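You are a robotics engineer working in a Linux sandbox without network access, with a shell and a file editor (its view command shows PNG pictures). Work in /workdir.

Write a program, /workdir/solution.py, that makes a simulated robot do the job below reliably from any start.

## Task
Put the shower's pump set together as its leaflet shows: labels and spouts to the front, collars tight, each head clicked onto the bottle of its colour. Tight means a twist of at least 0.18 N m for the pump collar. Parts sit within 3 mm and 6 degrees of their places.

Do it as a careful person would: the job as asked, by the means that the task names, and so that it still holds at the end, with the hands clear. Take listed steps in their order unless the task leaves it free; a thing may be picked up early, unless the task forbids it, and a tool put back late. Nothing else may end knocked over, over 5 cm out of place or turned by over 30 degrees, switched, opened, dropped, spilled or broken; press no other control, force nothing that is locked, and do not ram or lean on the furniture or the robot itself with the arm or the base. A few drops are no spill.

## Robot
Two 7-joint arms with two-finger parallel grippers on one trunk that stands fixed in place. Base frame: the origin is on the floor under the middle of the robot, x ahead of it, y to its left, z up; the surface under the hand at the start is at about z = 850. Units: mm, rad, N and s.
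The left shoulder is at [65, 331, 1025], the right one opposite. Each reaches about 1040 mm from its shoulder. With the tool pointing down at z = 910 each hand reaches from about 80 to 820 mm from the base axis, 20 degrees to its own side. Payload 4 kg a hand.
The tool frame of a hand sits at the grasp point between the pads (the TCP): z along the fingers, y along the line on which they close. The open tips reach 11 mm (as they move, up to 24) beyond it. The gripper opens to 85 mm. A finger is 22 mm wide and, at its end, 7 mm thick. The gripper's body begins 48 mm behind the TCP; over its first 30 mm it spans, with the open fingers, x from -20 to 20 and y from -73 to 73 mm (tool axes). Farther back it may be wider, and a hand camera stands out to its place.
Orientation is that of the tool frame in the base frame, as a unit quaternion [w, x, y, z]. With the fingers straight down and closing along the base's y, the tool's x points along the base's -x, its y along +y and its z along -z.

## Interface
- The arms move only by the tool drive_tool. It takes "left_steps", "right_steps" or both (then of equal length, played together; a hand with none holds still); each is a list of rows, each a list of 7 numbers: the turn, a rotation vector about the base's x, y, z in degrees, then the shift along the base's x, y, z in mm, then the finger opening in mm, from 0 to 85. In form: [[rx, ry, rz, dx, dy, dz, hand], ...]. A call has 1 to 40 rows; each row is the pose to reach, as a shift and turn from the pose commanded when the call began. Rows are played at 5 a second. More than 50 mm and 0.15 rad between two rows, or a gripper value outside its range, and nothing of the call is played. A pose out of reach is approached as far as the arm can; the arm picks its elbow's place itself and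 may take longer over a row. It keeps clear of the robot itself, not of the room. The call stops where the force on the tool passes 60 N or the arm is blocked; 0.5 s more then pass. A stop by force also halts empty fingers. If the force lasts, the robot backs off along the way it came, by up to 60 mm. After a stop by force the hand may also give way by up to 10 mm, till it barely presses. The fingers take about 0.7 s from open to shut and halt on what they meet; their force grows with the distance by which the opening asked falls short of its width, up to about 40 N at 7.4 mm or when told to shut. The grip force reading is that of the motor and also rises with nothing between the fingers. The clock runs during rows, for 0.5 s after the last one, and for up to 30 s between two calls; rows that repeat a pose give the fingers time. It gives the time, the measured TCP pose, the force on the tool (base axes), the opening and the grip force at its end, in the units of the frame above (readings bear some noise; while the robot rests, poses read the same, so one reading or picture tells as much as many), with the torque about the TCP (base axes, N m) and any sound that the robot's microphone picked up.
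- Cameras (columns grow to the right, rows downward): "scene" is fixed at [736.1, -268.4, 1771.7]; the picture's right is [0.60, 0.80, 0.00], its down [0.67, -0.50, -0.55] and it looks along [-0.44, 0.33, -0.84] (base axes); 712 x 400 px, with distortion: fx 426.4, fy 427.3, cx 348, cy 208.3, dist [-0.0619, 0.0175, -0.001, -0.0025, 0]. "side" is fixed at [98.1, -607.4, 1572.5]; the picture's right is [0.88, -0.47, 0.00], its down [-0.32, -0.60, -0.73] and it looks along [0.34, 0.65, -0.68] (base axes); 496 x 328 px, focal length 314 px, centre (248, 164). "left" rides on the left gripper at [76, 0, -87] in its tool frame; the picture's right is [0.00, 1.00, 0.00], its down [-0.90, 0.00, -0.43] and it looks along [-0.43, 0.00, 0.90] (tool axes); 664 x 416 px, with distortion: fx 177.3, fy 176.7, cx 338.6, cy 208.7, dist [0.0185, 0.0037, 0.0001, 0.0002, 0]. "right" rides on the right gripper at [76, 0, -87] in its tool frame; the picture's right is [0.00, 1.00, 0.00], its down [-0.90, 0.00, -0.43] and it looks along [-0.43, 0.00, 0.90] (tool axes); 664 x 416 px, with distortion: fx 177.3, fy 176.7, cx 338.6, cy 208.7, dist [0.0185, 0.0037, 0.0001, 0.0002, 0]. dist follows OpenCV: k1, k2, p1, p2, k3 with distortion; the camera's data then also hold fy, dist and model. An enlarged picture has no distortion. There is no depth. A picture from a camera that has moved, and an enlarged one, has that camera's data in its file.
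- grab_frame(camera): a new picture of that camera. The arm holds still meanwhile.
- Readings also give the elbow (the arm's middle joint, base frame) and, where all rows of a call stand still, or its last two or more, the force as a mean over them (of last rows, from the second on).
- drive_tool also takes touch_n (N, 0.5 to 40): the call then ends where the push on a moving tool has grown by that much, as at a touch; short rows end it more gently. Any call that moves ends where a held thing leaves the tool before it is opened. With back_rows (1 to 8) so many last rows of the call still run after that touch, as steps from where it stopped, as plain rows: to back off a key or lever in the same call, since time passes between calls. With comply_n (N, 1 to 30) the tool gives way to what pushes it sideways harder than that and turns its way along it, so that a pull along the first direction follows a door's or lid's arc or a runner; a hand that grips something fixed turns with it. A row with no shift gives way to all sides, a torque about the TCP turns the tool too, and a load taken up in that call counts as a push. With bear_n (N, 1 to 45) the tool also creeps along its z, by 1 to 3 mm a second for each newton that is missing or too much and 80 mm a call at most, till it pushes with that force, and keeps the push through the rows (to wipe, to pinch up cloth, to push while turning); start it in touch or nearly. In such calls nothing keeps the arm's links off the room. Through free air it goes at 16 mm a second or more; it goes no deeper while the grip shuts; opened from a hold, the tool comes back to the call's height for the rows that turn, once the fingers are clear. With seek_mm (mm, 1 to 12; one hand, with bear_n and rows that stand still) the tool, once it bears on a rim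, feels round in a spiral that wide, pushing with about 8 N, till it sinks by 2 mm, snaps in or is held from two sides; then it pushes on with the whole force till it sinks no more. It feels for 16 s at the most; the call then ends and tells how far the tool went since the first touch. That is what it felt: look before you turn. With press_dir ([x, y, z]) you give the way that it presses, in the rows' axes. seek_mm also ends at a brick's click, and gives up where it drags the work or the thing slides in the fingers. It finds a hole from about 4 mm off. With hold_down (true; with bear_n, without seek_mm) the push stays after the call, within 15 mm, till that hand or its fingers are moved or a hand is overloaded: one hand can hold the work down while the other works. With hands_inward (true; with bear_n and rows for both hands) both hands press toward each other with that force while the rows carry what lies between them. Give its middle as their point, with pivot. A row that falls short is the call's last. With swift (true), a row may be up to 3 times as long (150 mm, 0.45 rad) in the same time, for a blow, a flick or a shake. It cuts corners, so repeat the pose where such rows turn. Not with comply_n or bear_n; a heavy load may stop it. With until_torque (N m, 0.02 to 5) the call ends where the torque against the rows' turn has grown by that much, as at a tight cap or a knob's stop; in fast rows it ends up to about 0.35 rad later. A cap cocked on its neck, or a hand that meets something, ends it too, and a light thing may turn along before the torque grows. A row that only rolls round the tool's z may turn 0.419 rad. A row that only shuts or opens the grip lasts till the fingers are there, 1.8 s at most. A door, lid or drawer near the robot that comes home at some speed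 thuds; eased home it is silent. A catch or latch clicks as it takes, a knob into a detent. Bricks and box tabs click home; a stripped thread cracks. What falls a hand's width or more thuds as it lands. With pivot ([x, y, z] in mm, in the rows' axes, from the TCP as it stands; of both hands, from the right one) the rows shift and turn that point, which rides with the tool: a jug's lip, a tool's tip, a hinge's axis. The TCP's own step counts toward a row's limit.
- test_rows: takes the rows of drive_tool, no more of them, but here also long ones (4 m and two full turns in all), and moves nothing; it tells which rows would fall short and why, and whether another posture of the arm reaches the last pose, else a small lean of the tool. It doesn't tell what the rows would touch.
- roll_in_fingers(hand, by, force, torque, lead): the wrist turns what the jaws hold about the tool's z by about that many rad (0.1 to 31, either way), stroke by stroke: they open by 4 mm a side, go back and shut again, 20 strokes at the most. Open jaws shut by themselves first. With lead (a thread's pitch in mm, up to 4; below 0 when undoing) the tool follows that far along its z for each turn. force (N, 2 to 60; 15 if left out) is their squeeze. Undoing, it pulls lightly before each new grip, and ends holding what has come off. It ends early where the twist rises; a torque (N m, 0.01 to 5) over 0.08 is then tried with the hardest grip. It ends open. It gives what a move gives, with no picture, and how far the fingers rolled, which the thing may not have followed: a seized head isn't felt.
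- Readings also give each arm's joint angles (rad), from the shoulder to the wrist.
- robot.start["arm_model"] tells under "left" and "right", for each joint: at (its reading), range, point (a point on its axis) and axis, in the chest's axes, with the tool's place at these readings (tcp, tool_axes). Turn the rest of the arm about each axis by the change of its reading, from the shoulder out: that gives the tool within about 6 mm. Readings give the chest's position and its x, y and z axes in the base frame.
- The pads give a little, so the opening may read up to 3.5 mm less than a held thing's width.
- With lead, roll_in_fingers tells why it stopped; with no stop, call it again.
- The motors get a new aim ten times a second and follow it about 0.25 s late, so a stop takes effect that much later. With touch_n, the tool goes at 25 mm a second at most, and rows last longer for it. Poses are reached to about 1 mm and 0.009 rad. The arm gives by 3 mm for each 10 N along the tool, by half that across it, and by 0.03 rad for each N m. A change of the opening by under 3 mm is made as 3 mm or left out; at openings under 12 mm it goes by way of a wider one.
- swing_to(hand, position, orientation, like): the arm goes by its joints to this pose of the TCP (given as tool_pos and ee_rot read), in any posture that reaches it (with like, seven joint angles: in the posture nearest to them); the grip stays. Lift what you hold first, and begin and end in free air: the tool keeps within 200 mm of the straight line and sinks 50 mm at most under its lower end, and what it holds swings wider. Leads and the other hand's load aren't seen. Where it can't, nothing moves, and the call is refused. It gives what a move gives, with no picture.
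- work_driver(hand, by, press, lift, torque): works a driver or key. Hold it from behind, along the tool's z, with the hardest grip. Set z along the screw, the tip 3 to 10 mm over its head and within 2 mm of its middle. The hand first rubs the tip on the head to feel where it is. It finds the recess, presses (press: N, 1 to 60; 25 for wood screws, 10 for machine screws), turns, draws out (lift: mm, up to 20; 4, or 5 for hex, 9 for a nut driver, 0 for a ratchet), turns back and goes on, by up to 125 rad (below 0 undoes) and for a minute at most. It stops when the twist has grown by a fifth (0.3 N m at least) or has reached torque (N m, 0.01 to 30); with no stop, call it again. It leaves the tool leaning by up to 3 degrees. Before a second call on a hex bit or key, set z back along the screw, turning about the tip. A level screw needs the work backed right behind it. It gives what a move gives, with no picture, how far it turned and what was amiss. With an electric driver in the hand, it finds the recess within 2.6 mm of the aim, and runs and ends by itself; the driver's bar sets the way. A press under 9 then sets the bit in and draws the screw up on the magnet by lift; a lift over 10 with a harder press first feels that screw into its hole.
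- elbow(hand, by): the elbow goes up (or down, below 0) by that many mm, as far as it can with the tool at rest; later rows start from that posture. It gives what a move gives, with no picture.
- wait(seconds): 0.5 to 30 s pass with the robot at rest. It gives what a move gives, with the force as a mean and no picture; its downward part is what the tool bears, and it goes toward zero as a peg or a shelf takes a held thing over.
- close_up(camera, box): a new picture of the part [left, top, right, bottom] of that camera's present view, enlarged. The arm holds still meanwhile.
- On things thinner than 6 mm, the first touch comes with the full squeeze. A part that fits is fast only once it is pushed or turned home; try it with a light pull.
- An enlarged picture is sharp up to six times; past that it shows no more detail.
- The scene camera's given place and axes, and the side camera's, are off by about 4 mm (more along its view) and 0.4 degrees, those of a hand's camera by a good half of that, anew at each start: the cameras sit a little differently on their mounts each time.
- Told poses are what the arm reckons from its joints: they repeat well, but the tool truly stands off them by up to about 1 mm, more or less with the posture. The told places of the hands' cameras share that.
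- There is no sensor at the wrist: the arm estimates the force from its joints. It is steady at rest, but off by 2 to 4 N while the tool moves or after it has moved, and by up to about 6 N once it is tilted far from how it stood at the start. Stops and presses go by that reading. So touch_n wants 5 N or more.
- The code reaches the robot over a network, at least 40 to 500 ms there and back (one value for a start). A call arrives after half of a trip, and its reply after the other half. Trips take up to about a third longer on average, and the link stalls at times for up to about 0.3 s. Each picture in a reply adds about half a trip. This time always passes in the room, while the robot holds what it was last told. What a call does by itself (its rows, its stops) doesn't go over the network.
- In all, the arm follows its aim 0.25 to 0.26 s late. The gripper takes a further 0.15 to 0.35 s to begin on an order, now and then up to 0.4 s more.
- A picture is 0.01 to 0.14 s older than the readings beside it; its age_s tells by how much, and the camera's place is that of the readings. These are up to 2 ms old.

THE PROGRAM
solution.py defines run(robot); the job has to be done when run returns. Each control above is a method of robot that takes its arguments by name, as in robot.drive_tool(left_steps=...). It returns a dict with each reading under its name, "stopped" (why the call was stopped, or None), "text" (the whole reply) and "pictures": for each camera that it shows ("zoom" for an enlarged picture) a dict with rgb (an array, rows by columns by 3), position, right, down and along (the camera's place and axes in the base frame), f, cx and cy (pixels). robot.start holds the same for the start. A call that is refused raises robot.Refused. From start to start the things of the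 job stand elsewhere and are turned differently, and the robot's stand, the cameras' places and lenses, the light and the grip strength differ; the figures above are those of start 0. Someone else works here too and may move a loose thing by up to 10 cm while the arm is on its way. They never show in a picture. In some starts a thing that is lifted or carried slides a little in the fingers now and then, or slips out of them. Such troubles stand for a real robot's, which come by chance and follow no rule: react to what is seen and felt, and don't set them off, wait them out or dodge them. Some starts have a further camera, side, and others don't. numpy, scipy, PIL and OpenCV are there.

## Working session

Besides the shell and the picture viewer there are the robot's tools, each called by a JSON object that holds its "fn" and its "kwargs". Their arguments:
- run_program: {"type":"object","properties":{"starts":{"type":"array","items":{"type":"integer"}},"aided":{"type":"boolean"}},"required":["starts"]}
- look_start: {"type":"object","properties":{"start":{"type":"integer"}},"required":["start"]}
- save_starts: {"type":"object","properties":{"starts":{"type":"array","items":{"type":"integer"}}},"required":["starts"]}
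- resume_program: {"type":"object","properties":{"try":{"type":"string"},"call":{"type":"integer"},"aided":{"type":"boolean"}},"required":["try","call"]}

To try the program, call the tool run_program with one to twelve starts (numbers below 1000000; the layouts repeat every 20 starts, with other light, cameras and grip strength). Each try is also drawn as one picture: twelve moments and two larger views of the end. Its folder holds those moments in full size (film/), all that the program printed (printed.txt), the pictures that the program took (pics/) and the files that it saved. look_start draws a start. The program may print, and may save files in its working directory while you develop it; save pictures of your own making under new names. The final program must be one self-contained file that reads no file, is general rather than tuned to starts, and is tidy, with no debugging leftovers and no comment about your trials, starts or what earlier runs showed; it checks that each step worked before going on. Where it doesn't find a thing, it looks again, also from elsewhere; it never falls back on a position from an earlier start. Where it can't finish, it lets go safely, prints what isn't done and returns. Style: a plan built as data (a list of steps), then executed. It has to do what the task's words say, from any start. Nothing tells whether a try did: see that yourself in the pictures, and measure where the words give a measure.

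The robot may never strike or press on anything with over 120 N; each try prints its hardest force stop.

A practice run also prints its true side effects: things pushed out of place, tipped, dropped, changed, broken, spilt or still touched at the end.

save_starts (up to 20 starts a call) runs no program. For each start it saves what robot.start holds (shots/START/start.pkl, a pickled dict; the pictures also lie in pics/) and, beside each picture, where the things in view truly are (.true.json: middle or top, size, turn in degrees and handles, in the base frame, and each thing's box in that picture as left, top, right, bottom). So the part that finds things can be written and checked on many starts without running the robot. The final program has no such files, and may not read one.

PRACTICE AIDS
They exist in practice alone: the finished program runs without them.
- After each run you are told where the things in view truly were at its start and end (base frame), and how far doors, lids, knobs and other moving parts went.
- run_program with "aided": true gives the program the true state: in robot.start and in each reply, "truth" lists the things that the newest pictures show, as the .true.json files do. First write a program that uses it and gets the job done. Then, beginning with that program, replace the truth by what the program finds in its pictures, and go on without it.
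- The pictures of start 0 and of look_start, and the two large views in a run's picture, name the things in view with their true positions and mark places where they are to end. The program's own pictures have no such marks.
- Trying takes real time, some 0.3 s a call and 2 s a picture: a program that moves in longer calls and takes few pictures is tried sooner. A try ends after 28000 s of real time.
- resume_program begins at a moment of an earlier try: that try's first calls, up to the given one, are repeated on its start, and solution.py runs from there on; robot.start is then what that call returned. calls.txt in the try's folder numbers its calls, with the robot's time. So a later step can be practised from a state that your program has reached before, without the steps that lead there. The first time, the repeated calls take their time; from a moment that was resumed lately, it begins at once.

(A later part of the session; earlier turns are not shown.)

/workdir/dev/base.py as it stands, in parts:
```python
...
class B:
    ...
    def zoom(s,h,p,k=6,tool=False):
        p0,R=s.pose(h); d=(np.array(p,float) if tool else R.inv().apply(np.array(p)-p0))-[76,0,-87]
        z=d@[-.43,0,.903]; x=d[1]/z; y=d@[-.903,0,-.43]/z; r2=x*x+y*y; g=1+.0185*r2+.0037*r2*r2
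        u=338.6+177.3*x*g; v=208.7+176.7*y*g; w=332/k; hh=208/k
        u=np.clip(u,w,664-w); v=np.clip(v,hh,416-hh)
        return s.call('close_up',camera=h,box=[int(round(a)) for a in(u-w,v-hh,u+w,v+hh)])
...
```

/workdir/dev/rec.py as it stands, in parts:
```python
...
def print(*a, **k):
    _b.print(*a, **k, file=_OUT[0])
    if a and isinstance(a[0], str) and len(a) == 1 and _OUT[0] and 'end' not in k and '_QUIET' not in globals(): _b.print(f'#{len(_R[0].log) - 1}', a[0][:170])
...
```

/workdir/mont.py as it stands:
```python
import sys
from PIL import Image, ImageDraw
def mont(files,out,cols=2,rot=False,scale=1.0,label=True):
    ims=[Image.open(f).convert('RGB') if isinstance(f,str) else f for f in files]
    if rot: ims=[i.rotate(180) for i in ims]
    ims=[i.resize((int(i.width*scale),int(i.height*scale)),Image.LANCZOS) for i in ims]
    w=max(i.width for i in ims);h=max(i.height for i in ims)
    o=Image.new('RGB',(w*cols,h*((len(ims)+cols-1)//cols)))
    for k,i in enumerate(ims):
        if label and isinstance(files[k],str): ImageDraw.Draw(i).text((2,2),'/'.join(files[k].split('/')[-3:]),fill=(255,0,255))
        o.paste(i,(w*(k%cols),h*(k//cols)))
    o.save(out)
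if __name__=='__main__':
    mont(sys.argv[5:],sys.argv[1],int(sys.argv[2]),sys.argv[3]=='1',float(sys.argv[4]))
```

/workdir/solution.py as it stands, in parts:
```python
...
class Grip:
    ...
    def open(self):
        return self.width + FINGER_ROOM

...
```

{"fn": "run_program", "kwargs": {"starts": [240,250,251,252,253,254,255,256,257,258], "aided": false}}

```text
start 240: the program ran to its end; ended at 1507 s after 667 calls; force stops 0; side effects: none; picture: runs/057_start240/film.png
truly, at the start (base frame, mm): shower caddy base middle [408.0, 69.0, 872.0], turned -96.0 degrees; pump barrel middle [350.0, 302.0, 910.0], turned -89.0 degrees; pump spring middle [404.0, -328.0, 866.0], turned 162.0 degrees; pump piston middle [361.0, -289.0, 877.0], turned -56.0 degrees; empty shampoo bottle middle [431.0, 394.0, 912.0], turned -89.0 degrees; pump barrel middle [349.0, 365.0, 910.0], turned -89.0 degrees; pump spring middle [261.0, -326.0, 866.0], turned -31.0 degrees; pump piston middle [276.0, -167.0, 877.0], turned 28.0 degrees; empty conditioner bottle middle [430.0, 480.0, 912.0], turned -89.0 degrees; pump barrel middle [349.0, 427.0, 910.0], turned -89.0 degrees; pump spring middle [295.0, -106.0, 866.0], turned 29.0 degrees; pump piston middle [215.0, -104.0, 872.0], turned 8.0 degrees; empty body wash bottle middle [432.0, 308.0, 912.0], turned -89.0 degrees; refill funnel middle [285.0, 191.0, 878.0], turned 48.0 degrees; bottle brush middle [270.0, 412.0, 908.0], turned -89.0 degrees; pump collar middle [364.0, -120.0, 865.0], turned -90.0 degrees
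truly, at the end (base frame, mm): shower caddy base middle [408.0, 69.0, 872.0], turned -96.0 degrees; pump barrel middle [433.0, 67.0, 929.0], turned -94.0 degrees; pump spring middle [426.0, -9.0, 957.0], turned 167.0 degrees; pump piston middle [440.0, 143.0, 989.0], turned -58.0 degrees; empty shampoo bottle middle [440.0, 143.0, 925.0], turned -96.0 degrees; pump barrel middle [425.0, -9.0, 929.0], turned -103.0 degrees; pump spring middle [441.0, 143.0, 957.0], turned -40.0 degrees; pump piston middle [433.0, 67.0, 989.0], turned 32.0 degrees; empty conditioner bottle middle [433.0, 67.0, 925.0], turned -95.0 degrees; pump barrel middle [440.0, 143.0, 929.0], turned -92.0 degrees; pump spring middle [432.0, 67.0, 957.0], turned 17.0 degrees; pump piston middle [425.0, -9.0, 990.0], turned 14.0 degrees; empty body wash bottle middle [425.0, -9.0, 925.0], turned -95.0 degrees; refill funnel middle [379.0, 112.0, 896.0], turned 52.0 degrees; bottle brush middle [370.0, 28.0, 921.0], turned -173.0 degrees; pump collar middle [440.0, 143.0, 981.0], turned 65.0 degrees
Could not yet insert the orange bottle: the left arm was stopped: stopped in row 5 (left hand): the held thing left the tool; the commanded pose is now the measured one.
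Could not yet insert the blue bottle: the left arm was stopped: stopped in row 6 (left hand): the held thing left the tool; the commanded pose is now the measured one.
Could not yet insert the spring of the green bottle: the spring is no longer where it was.

start 250: the program ran to its end; ended at 1295 s after 565 calls; force stops 0; side effects: none; picture: runs/057_start250/film.png
truly, at the start (base frame, mm): shower caddy base middle [416.0, -26.0, 872.0], turned 168.0 degrees; pump barrel middle [401.0, 149.0, 910.0], turned -90.0 degrees; pump spring middle [335.0, -295.0, 866.0], turned -72.0 degrees; pump piston middle [333.0, -473.0, 877.0], turned 50.0 degrees; empty shampoo bottle middle [471.0, 225.0, 912.0], turned -109.0 degrees; pump barrel middle [400.0, 212.0, 910.0], turned -90.0 degrees; pump spring middle [288.0, -385.0, 866.0], turned -56.0 degrees; pump piston middle [292.0, -319.0, 877.0], turned 45.0 degrees; empty conditioner bottle middle [482.0, 326.0, 912.0], turned -90.0 degrees; pump barrel middle [401.0, 275.0, 910.0], turned -90.0 degrees; pump spring middle [533.0, -316.0, 861.0], turned -61.0 degrees; pump piston middle [368.0, -436.0, 877.0], turned -141.0 degrees; empty body wash bottle middle [482.0, 154.0, 912.0], turned -90.0 degrees; refill funnel middle [255.0, 184.0, 878.0], turned -23.0 degrees; bottle brush middle [322.0, 260.0, 908.0], turned -90.0 degrees; pump collar middle [414.0, -270.0, 865.0], turned -90.0 degrees
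truly, at the end (base frame, mm): shower caddy base middle [416.0, -26.0, 872.0], turned 168.0 degrees; pump barrel middle [337.0, -34.0, 929.0], turned -95.0 degrees; pump spring middle [486.0, -65.0, 957.0], turned -64.0 degrees; pump piston middle [411.0, -49.0, 990.0], turned 44.0 degrees; empty shampoo bottle middle [486.0, -65.0, 925.0], turned 169.0 degrees; pump barrel middle [486.0, -65.0, 929.0], turned -86.0 degrees; pump spring middle [411.0, -50.0, 957.0], turned -75.0 degrees; pump piston middle [337.0, -33.0, 989.0], turned 44.0 degrees; empty conditioner bottle middle [411.0, -49.0, 925.0], turned 169.0 degrees; pump barrel middle [411.0, -50.0, 929.0], turned -90.0 degrees; pump spring middle [337.0, -33.0, 957.0], turned -58.0 degrees; pump piston middle [486.0, -65.0, 989.0], turned -132.0 degrees; empty body wash bottle middle [337.0, -34.0, 925.0], turned 169.0 degrees; refill funnel middle [462.0, -1.0, 896.0], turned -123.0 degrees; bottle brush middle [379.0, 16.0, 921.0], turned -93.0 degrees; pump collar middle [486.0, -65.0, 981.0], turned 65.0 degrees

start 251: the program ran to its end; ended at 1640 s after 662 calls; force stops 0; side effects: none; picture: runs/057_start251/film.png
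truly, at the start (base frame, mm): shower caddy base middle [401.0, 51.0, 872.0], turned 162.0 degrees; pump barrel middle [400.0, 299.0, 910.0], turned -90.0 degrees; pump spring middle [397.0, -331.0, 866.0], turned 39.0 degrees; pump piston middle [442.0, -296.0, 877.0], turned -27.0 degrees; empty shampoo bottle middle [469.0, 384.0, 912.0], turned -63.0 degrees; pump barrel middle [400.0, 361.0, 910.0], turned -90.0 degrees; pump spring middle [523.0, -73.0, 861.0], turned -98.0 degrees; pump piston middle [267.0, -71.0, 872.0], turned 59.0 degrees; empty conditioner bottle middle [482.0, 476.0, 912.0], turned -90.0 degrees; pump barrel middle [401.0, 425.0, 910.0], turned -90.0 degrees; pump spring middle [315.0, -326.0, 866.0], turned 128.0 degrees; pump piston middle [333.0, -129.0, 877.0], turned -110.0 degrees; empty body wash bottle middle [482.0, 304.0, 912.0], turned -90.0 degrees; refill funnel middle [367.0, 200.0, 878.0], turned -133.0 degrees; bottle brush middle [322.0, 410.0, 908.0], turned -90.0 degrees; pump collar middle [423.0, -120.0, 865.0], turned -90.0 degrees
truly, at the end (base frame, mm): shower caddy base middle [401.0, 51.0, 872.0], turned 162.0 degrees; pump barrel middle [321.0, 53.0, 929.0], turned -92.0 degrees; pump spring middle [393.0, 28.0, 957.0], turned 50.0 degrees; pump piston middle [394.0, 29.0, 990.0], turned -30.0 degrees; empty shampoo bottle middle [466.0, 4.0, 925.0], turned 163.0 degrees; pump barrel middle [466.0, 5.0, 929.0], turned -97.0 degrees; pump spring middle [320.0, 53.0, 957.0], turned -108.0 degrees; pump piston middle [321.0, 53.0, 990.0], turned 61.0 degrees; empty conditioner bottle middle [394.0, 29.0, 925.0], turned 162.0 degrees; pump barrel middle [394.0, 29.0, 929.0], turned -93.0 degrees; pump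 spring middle [466.0, 5.0, 957.0], turned 179.0 degrees; pump piston middle [466.0, 4.0, 990.0], turned -125.0 degrees; empty body wash bottle middle [321.0, 52.0, 925.0], turned 163.0 degrees; refill funnel middle [450.0, 70.0, 896.0], turned 131.0 degrees; bottle brush middle [369.0, 97.0, 921.0], turned -95.0 degrees; pump collar middle [466.0, 4.0, 981.0], turned 16.0 degrees
Could not yet insert the collar of the green bottle: the collar is no longer where it was.
Could not yet insert the collar of the blue bottle: the right arm was stopped: stopped in row 6 (right hand): the held thing left the tool; the commanded pose is now the measured one.

start 252: the program ran to its end; ended at 1247 s after 583 calls; force stops 0; side effects: none; picture: runs/057_start252/film.png
truly, at the start (base frame, mm): shower caddy base middle [409.0, -39.0, 872.0], turned -95.0 degrees; pump barrel middle [399.0, 160.0, 910.0], turned -90.0 degrees; pump spring middle [295.0, -298.0, 866.0], turned 9.0 degrees; pump piston middle [393.0, -222.0, 872.0], turned 34.0 degrees; empty shampoo bottle middle [480.0, 252.0, 912.0], turned -90.0 degrees; pump barrel middle [398.0, 222.0, 910.0], turned -90.0 degrees; pump spring middle [519.0, -221.0, 861.0], turned 124.0 degrees; pump piston middle [470.0, -253.0, 877.0], turned -176.0 degrees; empty conditioner bottle middle [479.0, 338.0, 912.0], turned -90.0 degrees; pump barrel middle [399.0, 286.0, 910.0], turned -90.0 degrees; pump spring middle [313.0, -441.0, 866.0], turned -118.0 degrees; pump piston middle [421.0, -480.0, 877.0], turned -112.0 degrees; empty body wash bottle middle [480.0, 166.0, 912.0], turned -90.0 degrees; refill funnel middle [275.0, 54.0, 878.0], turned 151.0 degrees; bottle brush middle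 [320.0, 271.0, 908.0], turned -90.0 degrees; pump collar middle [414.0, -270.0, 865.0], turned -90.0 degrees
truly, at the end (base frame, mm): shower caddy base middle [409.0, -39.0, 872.0], turned -95.0 degrees; pump barrel middle [426.0, -117.0, 929.0], turned -90.0 degrees; pump spring middle [425.0, -118.0, 957.0], turned 30.0 degrees; pump piston middle [433.0, -41.0, 989.0], turned 32.0 degrees; empty shampoo bottle middle [440.0, 34.0, 925.0], turned -95.0 degrees; pump barrel middle [440.0, 34.0, 929.0], turned -93.0 degrees; pump spring middle [440.0, 34.0, 957.0], turned 129.0 degrees; pump piston middle [426.0, -117.0, 990.0], turned -171.0 degrees; empty conditioner bottle middle [433.0, -41.0, 925.0], turned -94.0 degrees; pump barrel middle [433.0, -41.0, 929.0], turned -89.0 degrees; pump spring middle [434.0, -41.0, 957.0], turned -112.0 degrees; pump piston middle [440.0, 35.0, 989.0], turned -115.0 degrees; empty body wash bottle middle [426.0, -117.0, 925.0], turned -94.0 degrees; refill funnel middle [379.0, 3.0, 896.0], turned 157.0 degrees; bottle brush middle [371.0, -81.0, 921.0], turned -170.0 degrees; pump collar middle [440.0, 34.0, 981.0], turned 69.0 degrees

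start 253: the program ran to its end; ended at 1205 s after 572 calls; force stops 0; side effects: none; picture: runs/057_start253/film.png
truly, at the start (base frame, mm): shower caddy base middle [393.0, -119.0, 872.0], turned 78.0 degrees; pump barrel middle [351.0, 99.0, 910.0], turned -90.0 degrees; pump spring middle [309.0, -514.0, 866.0], turned 84.0 degrees; pump piston middle [443.0, -289.0, 877.0], turned -81.0 degrees; empty shampoo bottle middle [432.0, 190.0, 912.0], turned -90.0 degrees; pump barrel middle [350.0, 161.0, 910.0], turned -90.0 degrees; pump spring middle [482.0, -398.0, 861.0], turned 12.0 degrees; pump piston middle [449.0, -501.0, 877.0], turned 155.0 degrees; empty conditioner bottle middle [432.0, 276.0, 912.0], turned -90.0 degrees; pump barrel middle [351.0, 225.0, 910.0], turned -90.0 degrees; pump spring middle [388.0, -517.0, 866.0], turned -6.0 degrees; pump piston middle [279.0, -529.0, 877.0], turned 179.0 degrees; empty body wash bottle middle [432.0, 104.0, 912.0], turned -90.0 degrees; refill funnel middle [248.0, -47.0, 878.0], turned 88.0 degrees; bottle brush middle [272.0, 210.0, 908.0], turned -90.0 degrees; pump collar middle [363.0, -335.0, 865.0], turned -105.0 degrees
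truly, at the end (base frame, mm): shower caddy base middle [393.0, -119.0, 872.0], turned 78.0 degrees; pump barrel middle [385.0, -39.0, 929.0], turned -87.0 degrees; pump piston middle [354.0, -189.0, 990.0], turned -79.0 degrees; empty shampoo bottle middle [354.0, -188.0, 925.0], turned 79.0 degrees; pump barrel middle [354.0, -189.0, 929.0], turned -88.0 degrees; pump spring middle [354.0, -189.0, 957.0], turned 13.0 degrees; pump piston middle [369.0, -114.0, 989.0], turned 152.0 degrees; empty conditioner bottle middle [370.0, -114.0, 925.0], turned 79.0 degrees; pump barrel middle [370.0, -114.0, 929.0], turned -95.0 degrees; pump piston middle [385.0, -39.0, 989.0], turned 179.0 degrees; empty body wash bottle middle [386.0, -40.0, 925.0], turned 78.0 degrees; refill funnel middle [418.0, -166.0, 896.0], turned 61.0 degrees; bottle brush middle [435.0, -82.0, 921.0], turned -170.0 degrees; pump collar middle [354.0, -188.0, 981.0], turned 90.0 degrees; orange pump head middle [368.0, -191.0, 1012.0], turned 78.0 degrees; pump collar middle [386.0, -40.0, 981.0], turned 76.0 degrees

start 254: the program ran to its end; ended at 1440 s after 591 calls; force stops 0; side effects: none; picture: runs/057_start254/film.png
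truly, at the start (base frame, mm): shower caddy base middle [438.0, -10.0, 872.0], turned -78.0 degrees; pump barrel middle [451.0, 199.0, 910.0], turned -90.0 degrees; pump spring middle [484.0, -431.0, 866.0], turned 147.0 degrees; pump piston middle [371.0, -365.0, 877.0], turned -157.0 degrees; empty shampoo bottle middle [532.0, 290.0, 912.0], turned -90.0 degrees; pump barrel middle [450.0, 262.0, 910.0], turned -90.0 degrees; pump spring middle [529.0, -172.0, 861.0], turned -113.0 degrees; pump piston middle [584.0, -191.0, 872.0], turned 126.0 degrees; empty conditioner bottle middle [532.0, 376.0, 912.0], turned -90.0 degrees; pump barrel middle [451.0, 325.0, 910.0], turned -90.0 degrees; pump spring middle [406.0, -408.0, 866.0], turned 14.0 degrees; pump piston middle [495.0, -398.0, 877.0], turned 136.0 degrees; empty body wash bottle middle [532.0, 204.0, 912.0], turned -90.0 degrees; refill funnel middle [317.0, 234.0, 878.0], turned 170.0 degrees; bottle brush middle [372.0, 310.0, 908.0], turned -90.0 degrees; pump collar middle [464.0, -220.0, 865.0], turned -90.0 degrees
truly, at the end (base frame, mm): shower caddy base middle [438.0, -10.0, 872.0], turned -78.0 degrees; pump barrel middle [462.0, -4.0, 929.0], turned -93.0 degrees; pump spring middle [461.0, -5.0, 957.0], turned 178.0 degrees; pump piston middle [462.0, -4.0, 990.0], turned -156.0 degrees; empty shampoo bottle middle [446.0, 70.0, 925.0], turned -78.0 degrees; pump barrel middle [446.0, 70.0, 929.0], turned -95.0 degrees; pump spring middle [476.0, -79.0, 957.0], turned -95.0 degrees; pump piston middle [478.0, -79.0, 990.0], turned 127.0 degrees; empty conditioner bottle middle [462.0, -4.0, 925.0], turned -77.0 degrees; pump barrel middle [477.0, -79.0, 929.0], turned -80.0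 degrees; pump spring middle [447.0, 70.0, 957.0], turned 7.0 degrees; pump piston middle [446.0, 70.0, 989.0], turned 137.0 degrees; empty body wash bottle middle [478.0, -79.0, 925.0], turned -77.0 degrees; refill funnel middle [396.0, 22.0, 896.0], turned 167.0 degrees; bottle brush middle [414.0, -61.0, 921.0], turned -137.0 degrees; pump collar middle [446.0, 70.0, 981.0], turned 59.0 degrees

start 255: the program ran to its end; ended at 1217 s after 573 calls; force stops 0; side effects: none; picture: runs/057_start255/film.png
truly, at the start (base frame, mm): shower caddy base middle [379.0, 65.0, 872.0], turned 71.0 degrees; pump barrel middle [401.0, 249.0, 910.0], turned -90.0 degrees; pump spring middle [375.0, -379.0, 866.0], turned -31.0 degrees; pump piston middle [266.0, -227.0, 872.0], turned -141.0 degrees; empty shampoo bottle middle [482.0, 340.0, 912.0], turned -90.0 degrees; pump barrel middle [400.0, 311.0, 910.0], turned -90.0 degrees; pump spring middle [534.0, -155.0, 861.0], turned 156.0 degrees; pump piston middle [328.0, -253.0, 877.0], turned 175.0 degrees; empty conditioner bottle middle [482.0, 426.0, 912.0], turned -90.0 degrees; pump barrel middle [401.0, 375.0, 910.0], turned -90.0 degrees; pump spring middle [340.0, -319.0, 866.0], turned -59.0 degrees; pump piston middle [421.0, -207.0, 877.0], turned -168.0 degrees; empty body wash bottle middle [471.0, 261.0, 912.0], turned 80.0 degrees; refill funnel middle [269.0, 352.0, 878.0], turned -120.0 degrees; bottle brush middle [322.0, 360.0, 908.0], turned -90.0 degrees; pump collar middle [414.0, -170.0, 865.0], turned -90.0 degrees
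truly, at the end (base frame, mm): shower caddy base middle [379.0, 65.0, 872.0], turned 71.0 degrees; pump barrel middle [382.0, 145.0, 929.0], turned -85.0 degrees; pump spring middle [382.0, 145.0, 957.0], turned -43.0 degrees; pump piston middle [382.0, 145.0, 989.0], turned -139.0 degrees; empty shampoo bottle middle [331.0, 2.0, 925.0], turned 72.0 degrees; pump barrel middle [331.0, 2.0, 929.0], turned -67.0 degrees; pump spring middle [357.0, 73.0, 957.0], turned 162.0 degrees; pump piston middle [357.0, 73.0, 989.0], turned 177.0 degrees; empty conditioner bottle middle [357.0, 73.0, 925.0], turned 71.0 degrees; pump barrel middle [357.0, 73.0, 929.0], turned -95.0 degrees; pump spring middle [331.0, 1.0, 957.0], turned -39.0 degrees; pump piston middle [331.0, 2.0, 990.0], turned -167.0 degrees; empty body wash bottle middle [382.0, 145.0, 925.0], turned 72.0 degrees; refill funnel middle [398.0, 16.0, 896.0], turned -142.0 degrees; bottle brush middle [425.0, 97.0, 921.0], turned 170.0 degrees; pump collar middle [331.0, 2.0, 981.0], turned 76.0 degrees

start 256: the program ran to its end; ended at 1369 s after 601 calls; force stops 0; side effects: none; picture: runs/057_start256/film.png
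truly, at the start (base frame, mm): shower caddy base middle [342.0, -66.0, 872.0], turned -177.0 degrees; pump barrel middle [344.0, 201.0, 910.0], turned -92.0 degrees; pump spring middle [324.0, -171.0, 861.0], turned -120.0 degrees; pump piston middle [235.0, -375.0, 877.0], turned 154.0 degrees; empty shampoo bottle middle [440.0, 308.0, 912.0], turned -6.0 degrees; pump barrel middle [346.0, 263.0, 910.0], turned -92.0 degrees; pump spring middle [315.0, -424.0, 866.0], turned 131.0 degrees; pump piston middle [280.0, -217.0, 877.0], turned -23.0 degrees; empty conditioner bottle middle [432.0, 375.0, 912.0], turned -92.0 degrees; pump barrel middle [349.0, 326.0, 910.0], turned -92.0 degrees; pump spring middle [484.0, -378.0, 861.0], turned -54.0 degrees; pump piston middle [272.0, -340.0, 877.0], turned 35.0 degrees; empty body wash bottle middle [425.0, 203.0, 912.0], turned -92.0 degrees; refill funnel middle [225.0, 178.0, 883.0], turned 82.0 degrees; bottle brush middle [269.0, 315.0, 908.0], turned -92.0 degrees; pump collar middle [364.0, -220.0, 865.0], turned -90.0 degrees
truly, at the end (base frame, mm): shower caddy base middle [342.0, -66.0, 872.0], turned -177.0 degrees; pump barrel middle [268.0, -94.0, 929.0], turned -97.0 degrees; pump spring middle [268.0, -95.0, 957.0], turned -65.0 degrees; pump piston middle [344.0, -90.0, 989.0], turned 81.0 degrees; empty shampoo bottle middle [420.0, -85.0, 925.0], turned -176.0 degrees; pump barrel middle [420.0, -85.0, 929.0], turned -96.0 degrees; pump piston middle [420.0, -85.0, 989.0], turned 58.0 degrees; empty conditioner bottle middle [344.0, -90.0, 925.0], turned -176.0 degrees; pump barrel middle [344.0, -90.0, 929.0], turned -112.0 degrees; pump spring middle [344.0, -90.0, 957.0], turned -26.0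 degrees; pump piston middle [268.0, -94.0, 989.0], turned 30.0 degrees; empty body wash bottle middle [268.0, -94.0, 925.0], turned -176.0 degrees; refill funnel middle [379.0, -30.0, 896.0], turned -15.0 degrees; bottle brush middle [295.0, -35.0, 921.0], turned -76.0 degrees; pump collar middle [420.0, -85.0, 981.0], turned 51.0 degrees; orange pump head middle [419.0, -71.0, 1012.0], turned -177.0 degrees
Could not yet insert the piston of the orange bottle: the right arm was stopped: stopped in row 6 (right hand): the held thing left the tool; the commanded pose is now the measured one.

start 257: the program ran to its end; ended at 1256 s after 595 calls; force stops 0; side effects: none; picture: runs/057_start257/film.png
truly, at the start (base frame, mm): shower caddy base middle [532.0, 123.0, 872.0], turned 92.0 degrees; pump barrel middle [451.0, 299.0, 910.0], turned -90.0 degrees; pump spring middle [368.0, -252.0, 866.0], turned 83.0 degrees; pump piston middle [443.0, -314.0, 877.0], turned -47.0 degrees; empty shampoo bottle middle [532.0, 390.0, 912.0], turned -90.0 degrees; pump barrel middle [450.0, 361.0, 910.0], turned -90.0 degrees; pump spring middle [373.0, -90.0, 866.0], turned 24.0 degrees; pump piston middle [334.0, -288.0, 877.0], turned -123.0 degrees; empty conditioner bottle middle [532.0, 476.0, 912.0], turned -90.0 degrees; pump barrel middle [451.0, 424.0, 910.0], turned -90.0 degrees; pump spring middle [492.0, -298.0, 866.0], turned 178.0 degrees; pump piston middle [581.0, -340.0, 872.0], turned -118.0 degrees; empty body wash bottle middle [540.0, 318.0, 912.0], turned -173.0 degrees; refill funnel middle [366.0, 173.0, 878.0], turned 98.0 degrees; bottle brush middle [372.0, 410.0, 908.0], turned -90.0 degrees; pump collar middle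 [477.0, -114.0, 865.0], turned 81.0 degrees
truly, at the end (base frame, mm): shower caddy base middle [532.0, 123.0, 872.0], turned 92.0 degrees; pump barrel middle [506.0, 198.0, 929.0], turned -88.0 degrees; pump piston middle [511.0, 47.0, 990.0], turned -48.0 degrees; empty shampoo bottle middle [511.0, 47.0, 925.0], turned 92.0 degrees; pump barrel middle [511.0, 47.0, 929.0], turned -84.0 degrees; pump spring middle [509.0, 122.0, 957.0], turned -21.0 degrees; pump piston middle [509.0, 122.0, 989.0], turned -111.0 degrees; empty conditioner bottle middle [508.0, 122.0, 925.0], turned 93.0 degrees; pump barrel middle [509.0, 122.0, 929.0], turned -94.0 degrees; pump piston middle [506.0, 197.0, 990.0], turned -87.0 degrees; empty body wash bottle middle [506.0, 198.0, 925.0], turned 92.0 degrees; refill funnel middle [568.0, 84.0, 896.0], turned 71.0 degrees; bottle brush middle [564.0, 169.0, 921.0], turned -170.0 degrees; pump collar middle [506.0, 198.0, 981.0], turned -115.0 degrees; orange pump head middle [526.0, 47.0, 1012.0], turned 92.0 degrees; pump collar middle [508.0, 122.0, 981.0], turned 133.0 degrees

start 258: the program ran to its end; ended at 1455 s after 601 calls; force stops 0; side effects: none; picture: runs/057_start258/film.png
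truly, at the start (base frame, mm): shower caddy base middle [499.0, -65.0, 872.0], turned -91.0 degrees; pump barrel middle [451.0, 149.0, 910.0], turned -90.0 degrees; pump spring middle [403.0, -470.0, 866.0], turned -46.0 degrees; pump piston middle [579.0, -225.0, 872.0], turned 152.0 degrees; empty shampoo bottle middle [532.0, 240.0, 912.0], turned -90.0 degrees; pump barrel middle [450.0, 212.0, 910.0], turned -90.0 degrees; pump spring middle [346.0, -328.0, 866.0], turned 85.0 degrees; pump piston middle [410.0, -499.0, 877.0], turned -64.0 degrees; empty conditioner bottle middle [518.0, 338.0, 912.0], turned 6.0 degrees; pump barrel middle [451.0, 274.0, 910.0], turned -90.0 degrees; pump spring middle [512.0, -220.0, 861.0], turned -155.0 degrees; pump piston middle [433.0, -333.0, 877.0], turned -99.0 degrees; empty body wash bottle middle [532.0, 154.0, 912.0], turned -90.0 degrees; refill funnel middle [348.0, 35.0, 878.0], turned 94.0 degrees; bottle brush middle [372.0, 260.0, 908.0], turned -90.0 degrees; pump collar middle [473.0, -293.0, 865.0], turned -90.0 degrees
truly, at the end (base frame, mm): shower caddy base middle [499.0, -65.0, 872.0], turned -91.0 degrees; pump barrel middle [522.0, -141.0, 929.0], turned -94.0 degrees; pump spring middle [524.0, 11.0, 957.0], turned 1.0 degrees; pump piston middle [522.0, -141.0, 989.0], turned 151.0 degrees; empty shampoo bottle middle [524.0, 11.0, 925.0], turned -90.0 degrees; pump barrel middle [524.0, 11.0, 929.0], turned -83.0 degrees; pump spring middle [522.0, -141.0, 957.0], turned 59.0 degrees; pump piston middle [523.0, -64.0, 989.0], turned -73.0 degrees; empty conditioner bottle middle [523.0, -65.0, 925.0], turned -90.0 degrees; pump barrel middle [524.0, -64.0, 929.0], turned -94.0 degrees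; pump spring middle [524.0, -64.0, 957.0], turned 152.0 degrees; pump piston middle [525.0, 11.0, 990.0], turned -91.0 degrees; empty body wash bottle middle [522.0, -141.0, 925.0], turned -90.0 degrees; refill funnel middle [465.0, -23.0, 896.0], turned 98.0 degrees; bottle brush middle [464.0, -109.0, 921.0], turned -172.0 degrees; pump collar middle [524.0, 11.0, 981.0], turned 60.0 degrees
```

```bash
cd /workdir && cmp solution.py old/final_057.py && echo same; rm -f v/*.png; python - <<'EOF'
import glob,os
from PIL import Image,ImageDraw
from mont import mont
ims=[]
for run in sorted(glob.glob('runs/057_start*')):
    F=sorted(glob.glob(run+'/pics/*zoom.png'),key=lambda f:int(os.path.basename(f).split('_')[0]))
    f=sorted(glob.glob(run+'/film/*'))[-1]
    im=Image.open(f).convert('RGB'); ImageDraw.Draw(im).text((4,4),run[-8:],fill=(255,0,255)); ims.append(im)
print(ims[0].size, sorted(os.listdir(run+'/film')))
mont(ims,'v/a.png',3,False,0.85)
EOF
```

```text
same
(640, 400) ['00_0s.png', '01_39s.png', '02_83s.png', '03_156s.png', '04_220s.png', '05_311s.png', '06_434s.png', '07_604s.png', '08_849s.png', '09_1114s.png', '10_1301s.png', '11_1455s.png']
```

View /workdir/v/a.png

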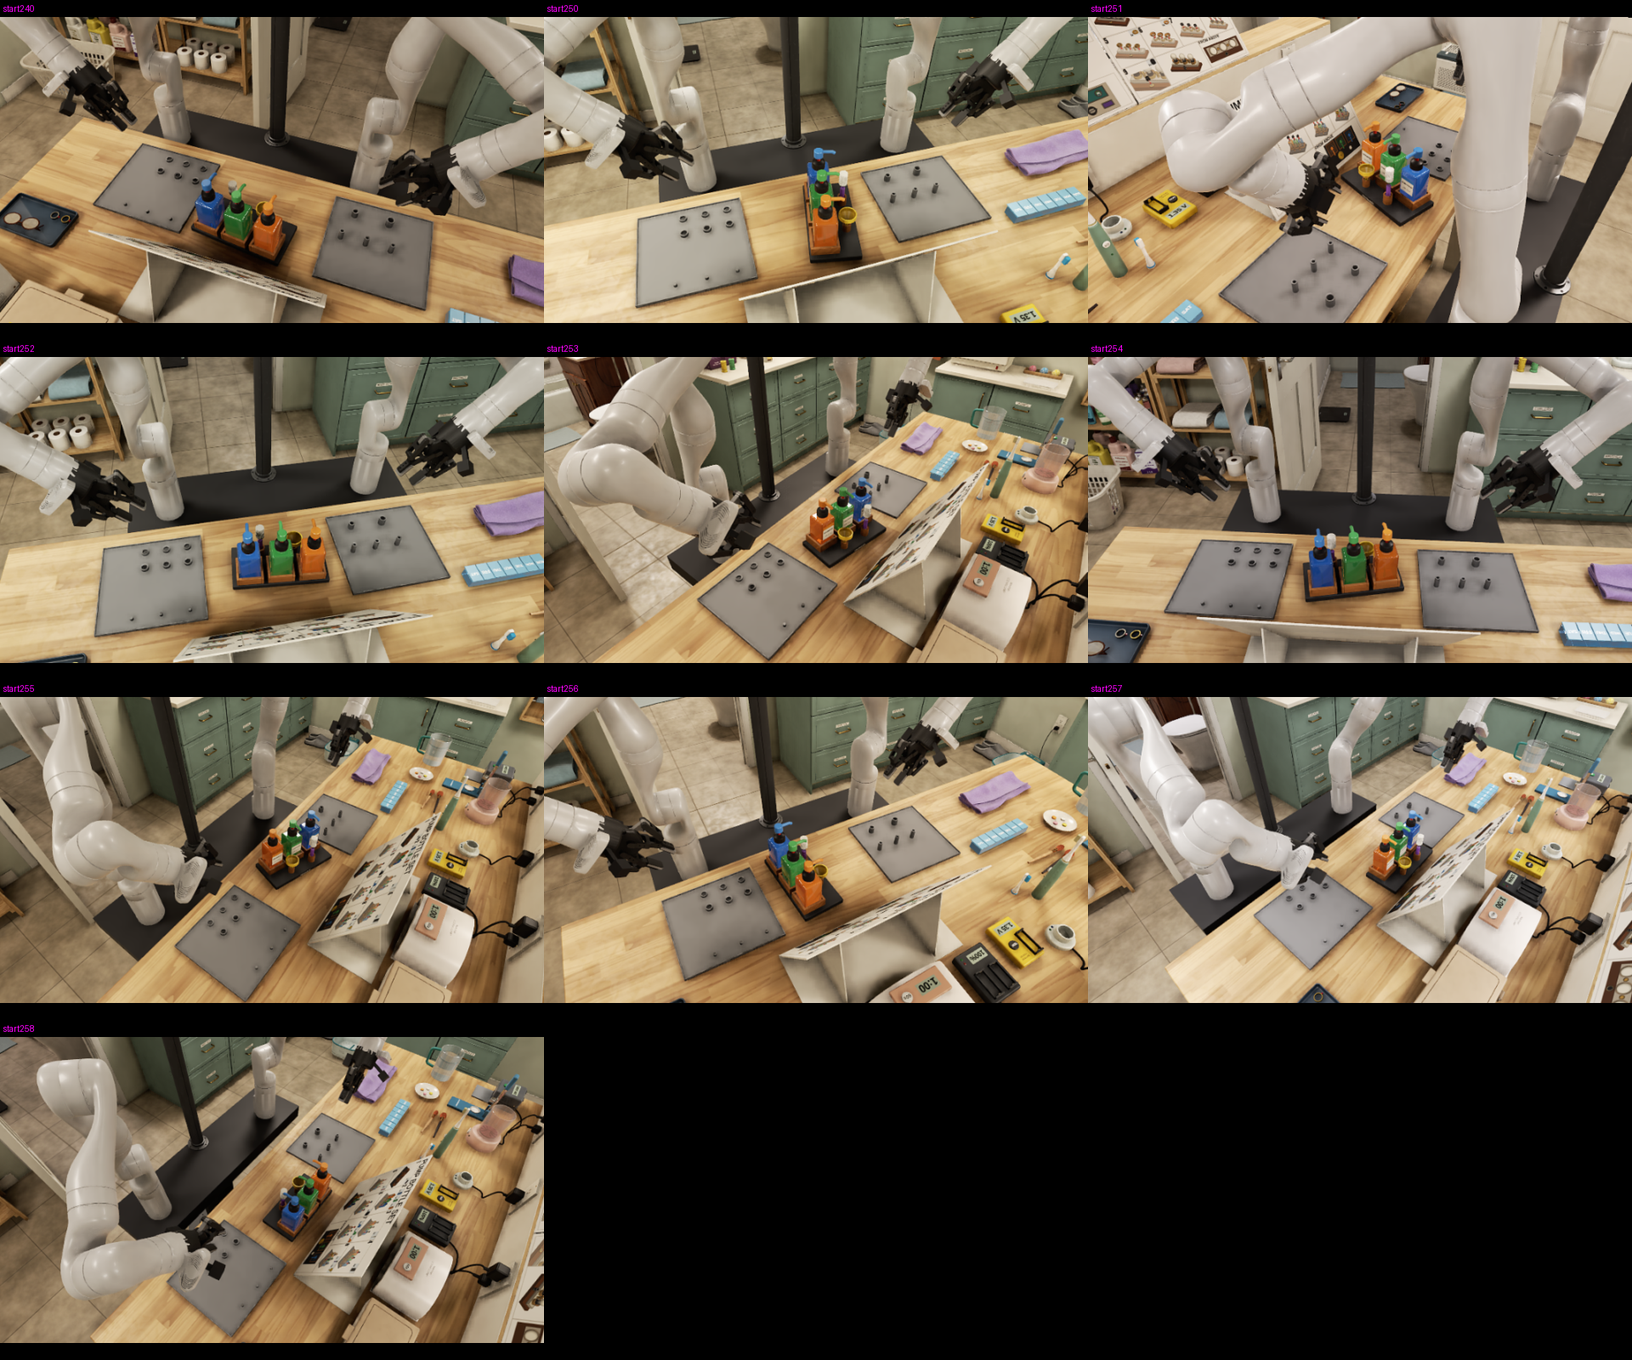

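```bash
cd /workdir && rm -f v/*.png; python - <<'EOF'
import glob,os,json
from PIL import Image,ImageDraw
from mont import mont
ims=[]
for st in (253,256,257):
    run=f'runs/057_start{st}'
    F=sorted(glob.glob(run+'/pics/*zoom.png'),key=lambda f:int(os.path.basename(f).split('_')[0]))
    calls=[l.split()[-1] for l in open(run+'/calls.txt') if l[0].isdigit()]
    G=[];k=0
    for i,c in enumerate(calls):
        if c=='close_up':
            if calls[i-1]=='close_up': G[-1].append(k)
            else: G.append([k])
            k+=1
    # a bore look is a single picture that follows a pair and is followed by another single one
    B=[G[i][0] for i in range(1,len(G)-1) if len(G[i])==1 and len(G[i-1])==2 and len(G[i+1])==1 and G[i][0]>45]
    print(st,B)
    for k in B[:3]:
        im=Image.open(F[k]).convert('RGB'); ImageDraw.Draw(im).text((4,4),f'{st} #{k}',fill=(255,0,255)); ims.append(im)
mont(ims,'v/a.png',3,False,0.65)
EOF
```

```text
253 [77, 83, 89]
256 [77, 83, 89, 99]
257 [77, 83, 89]
```

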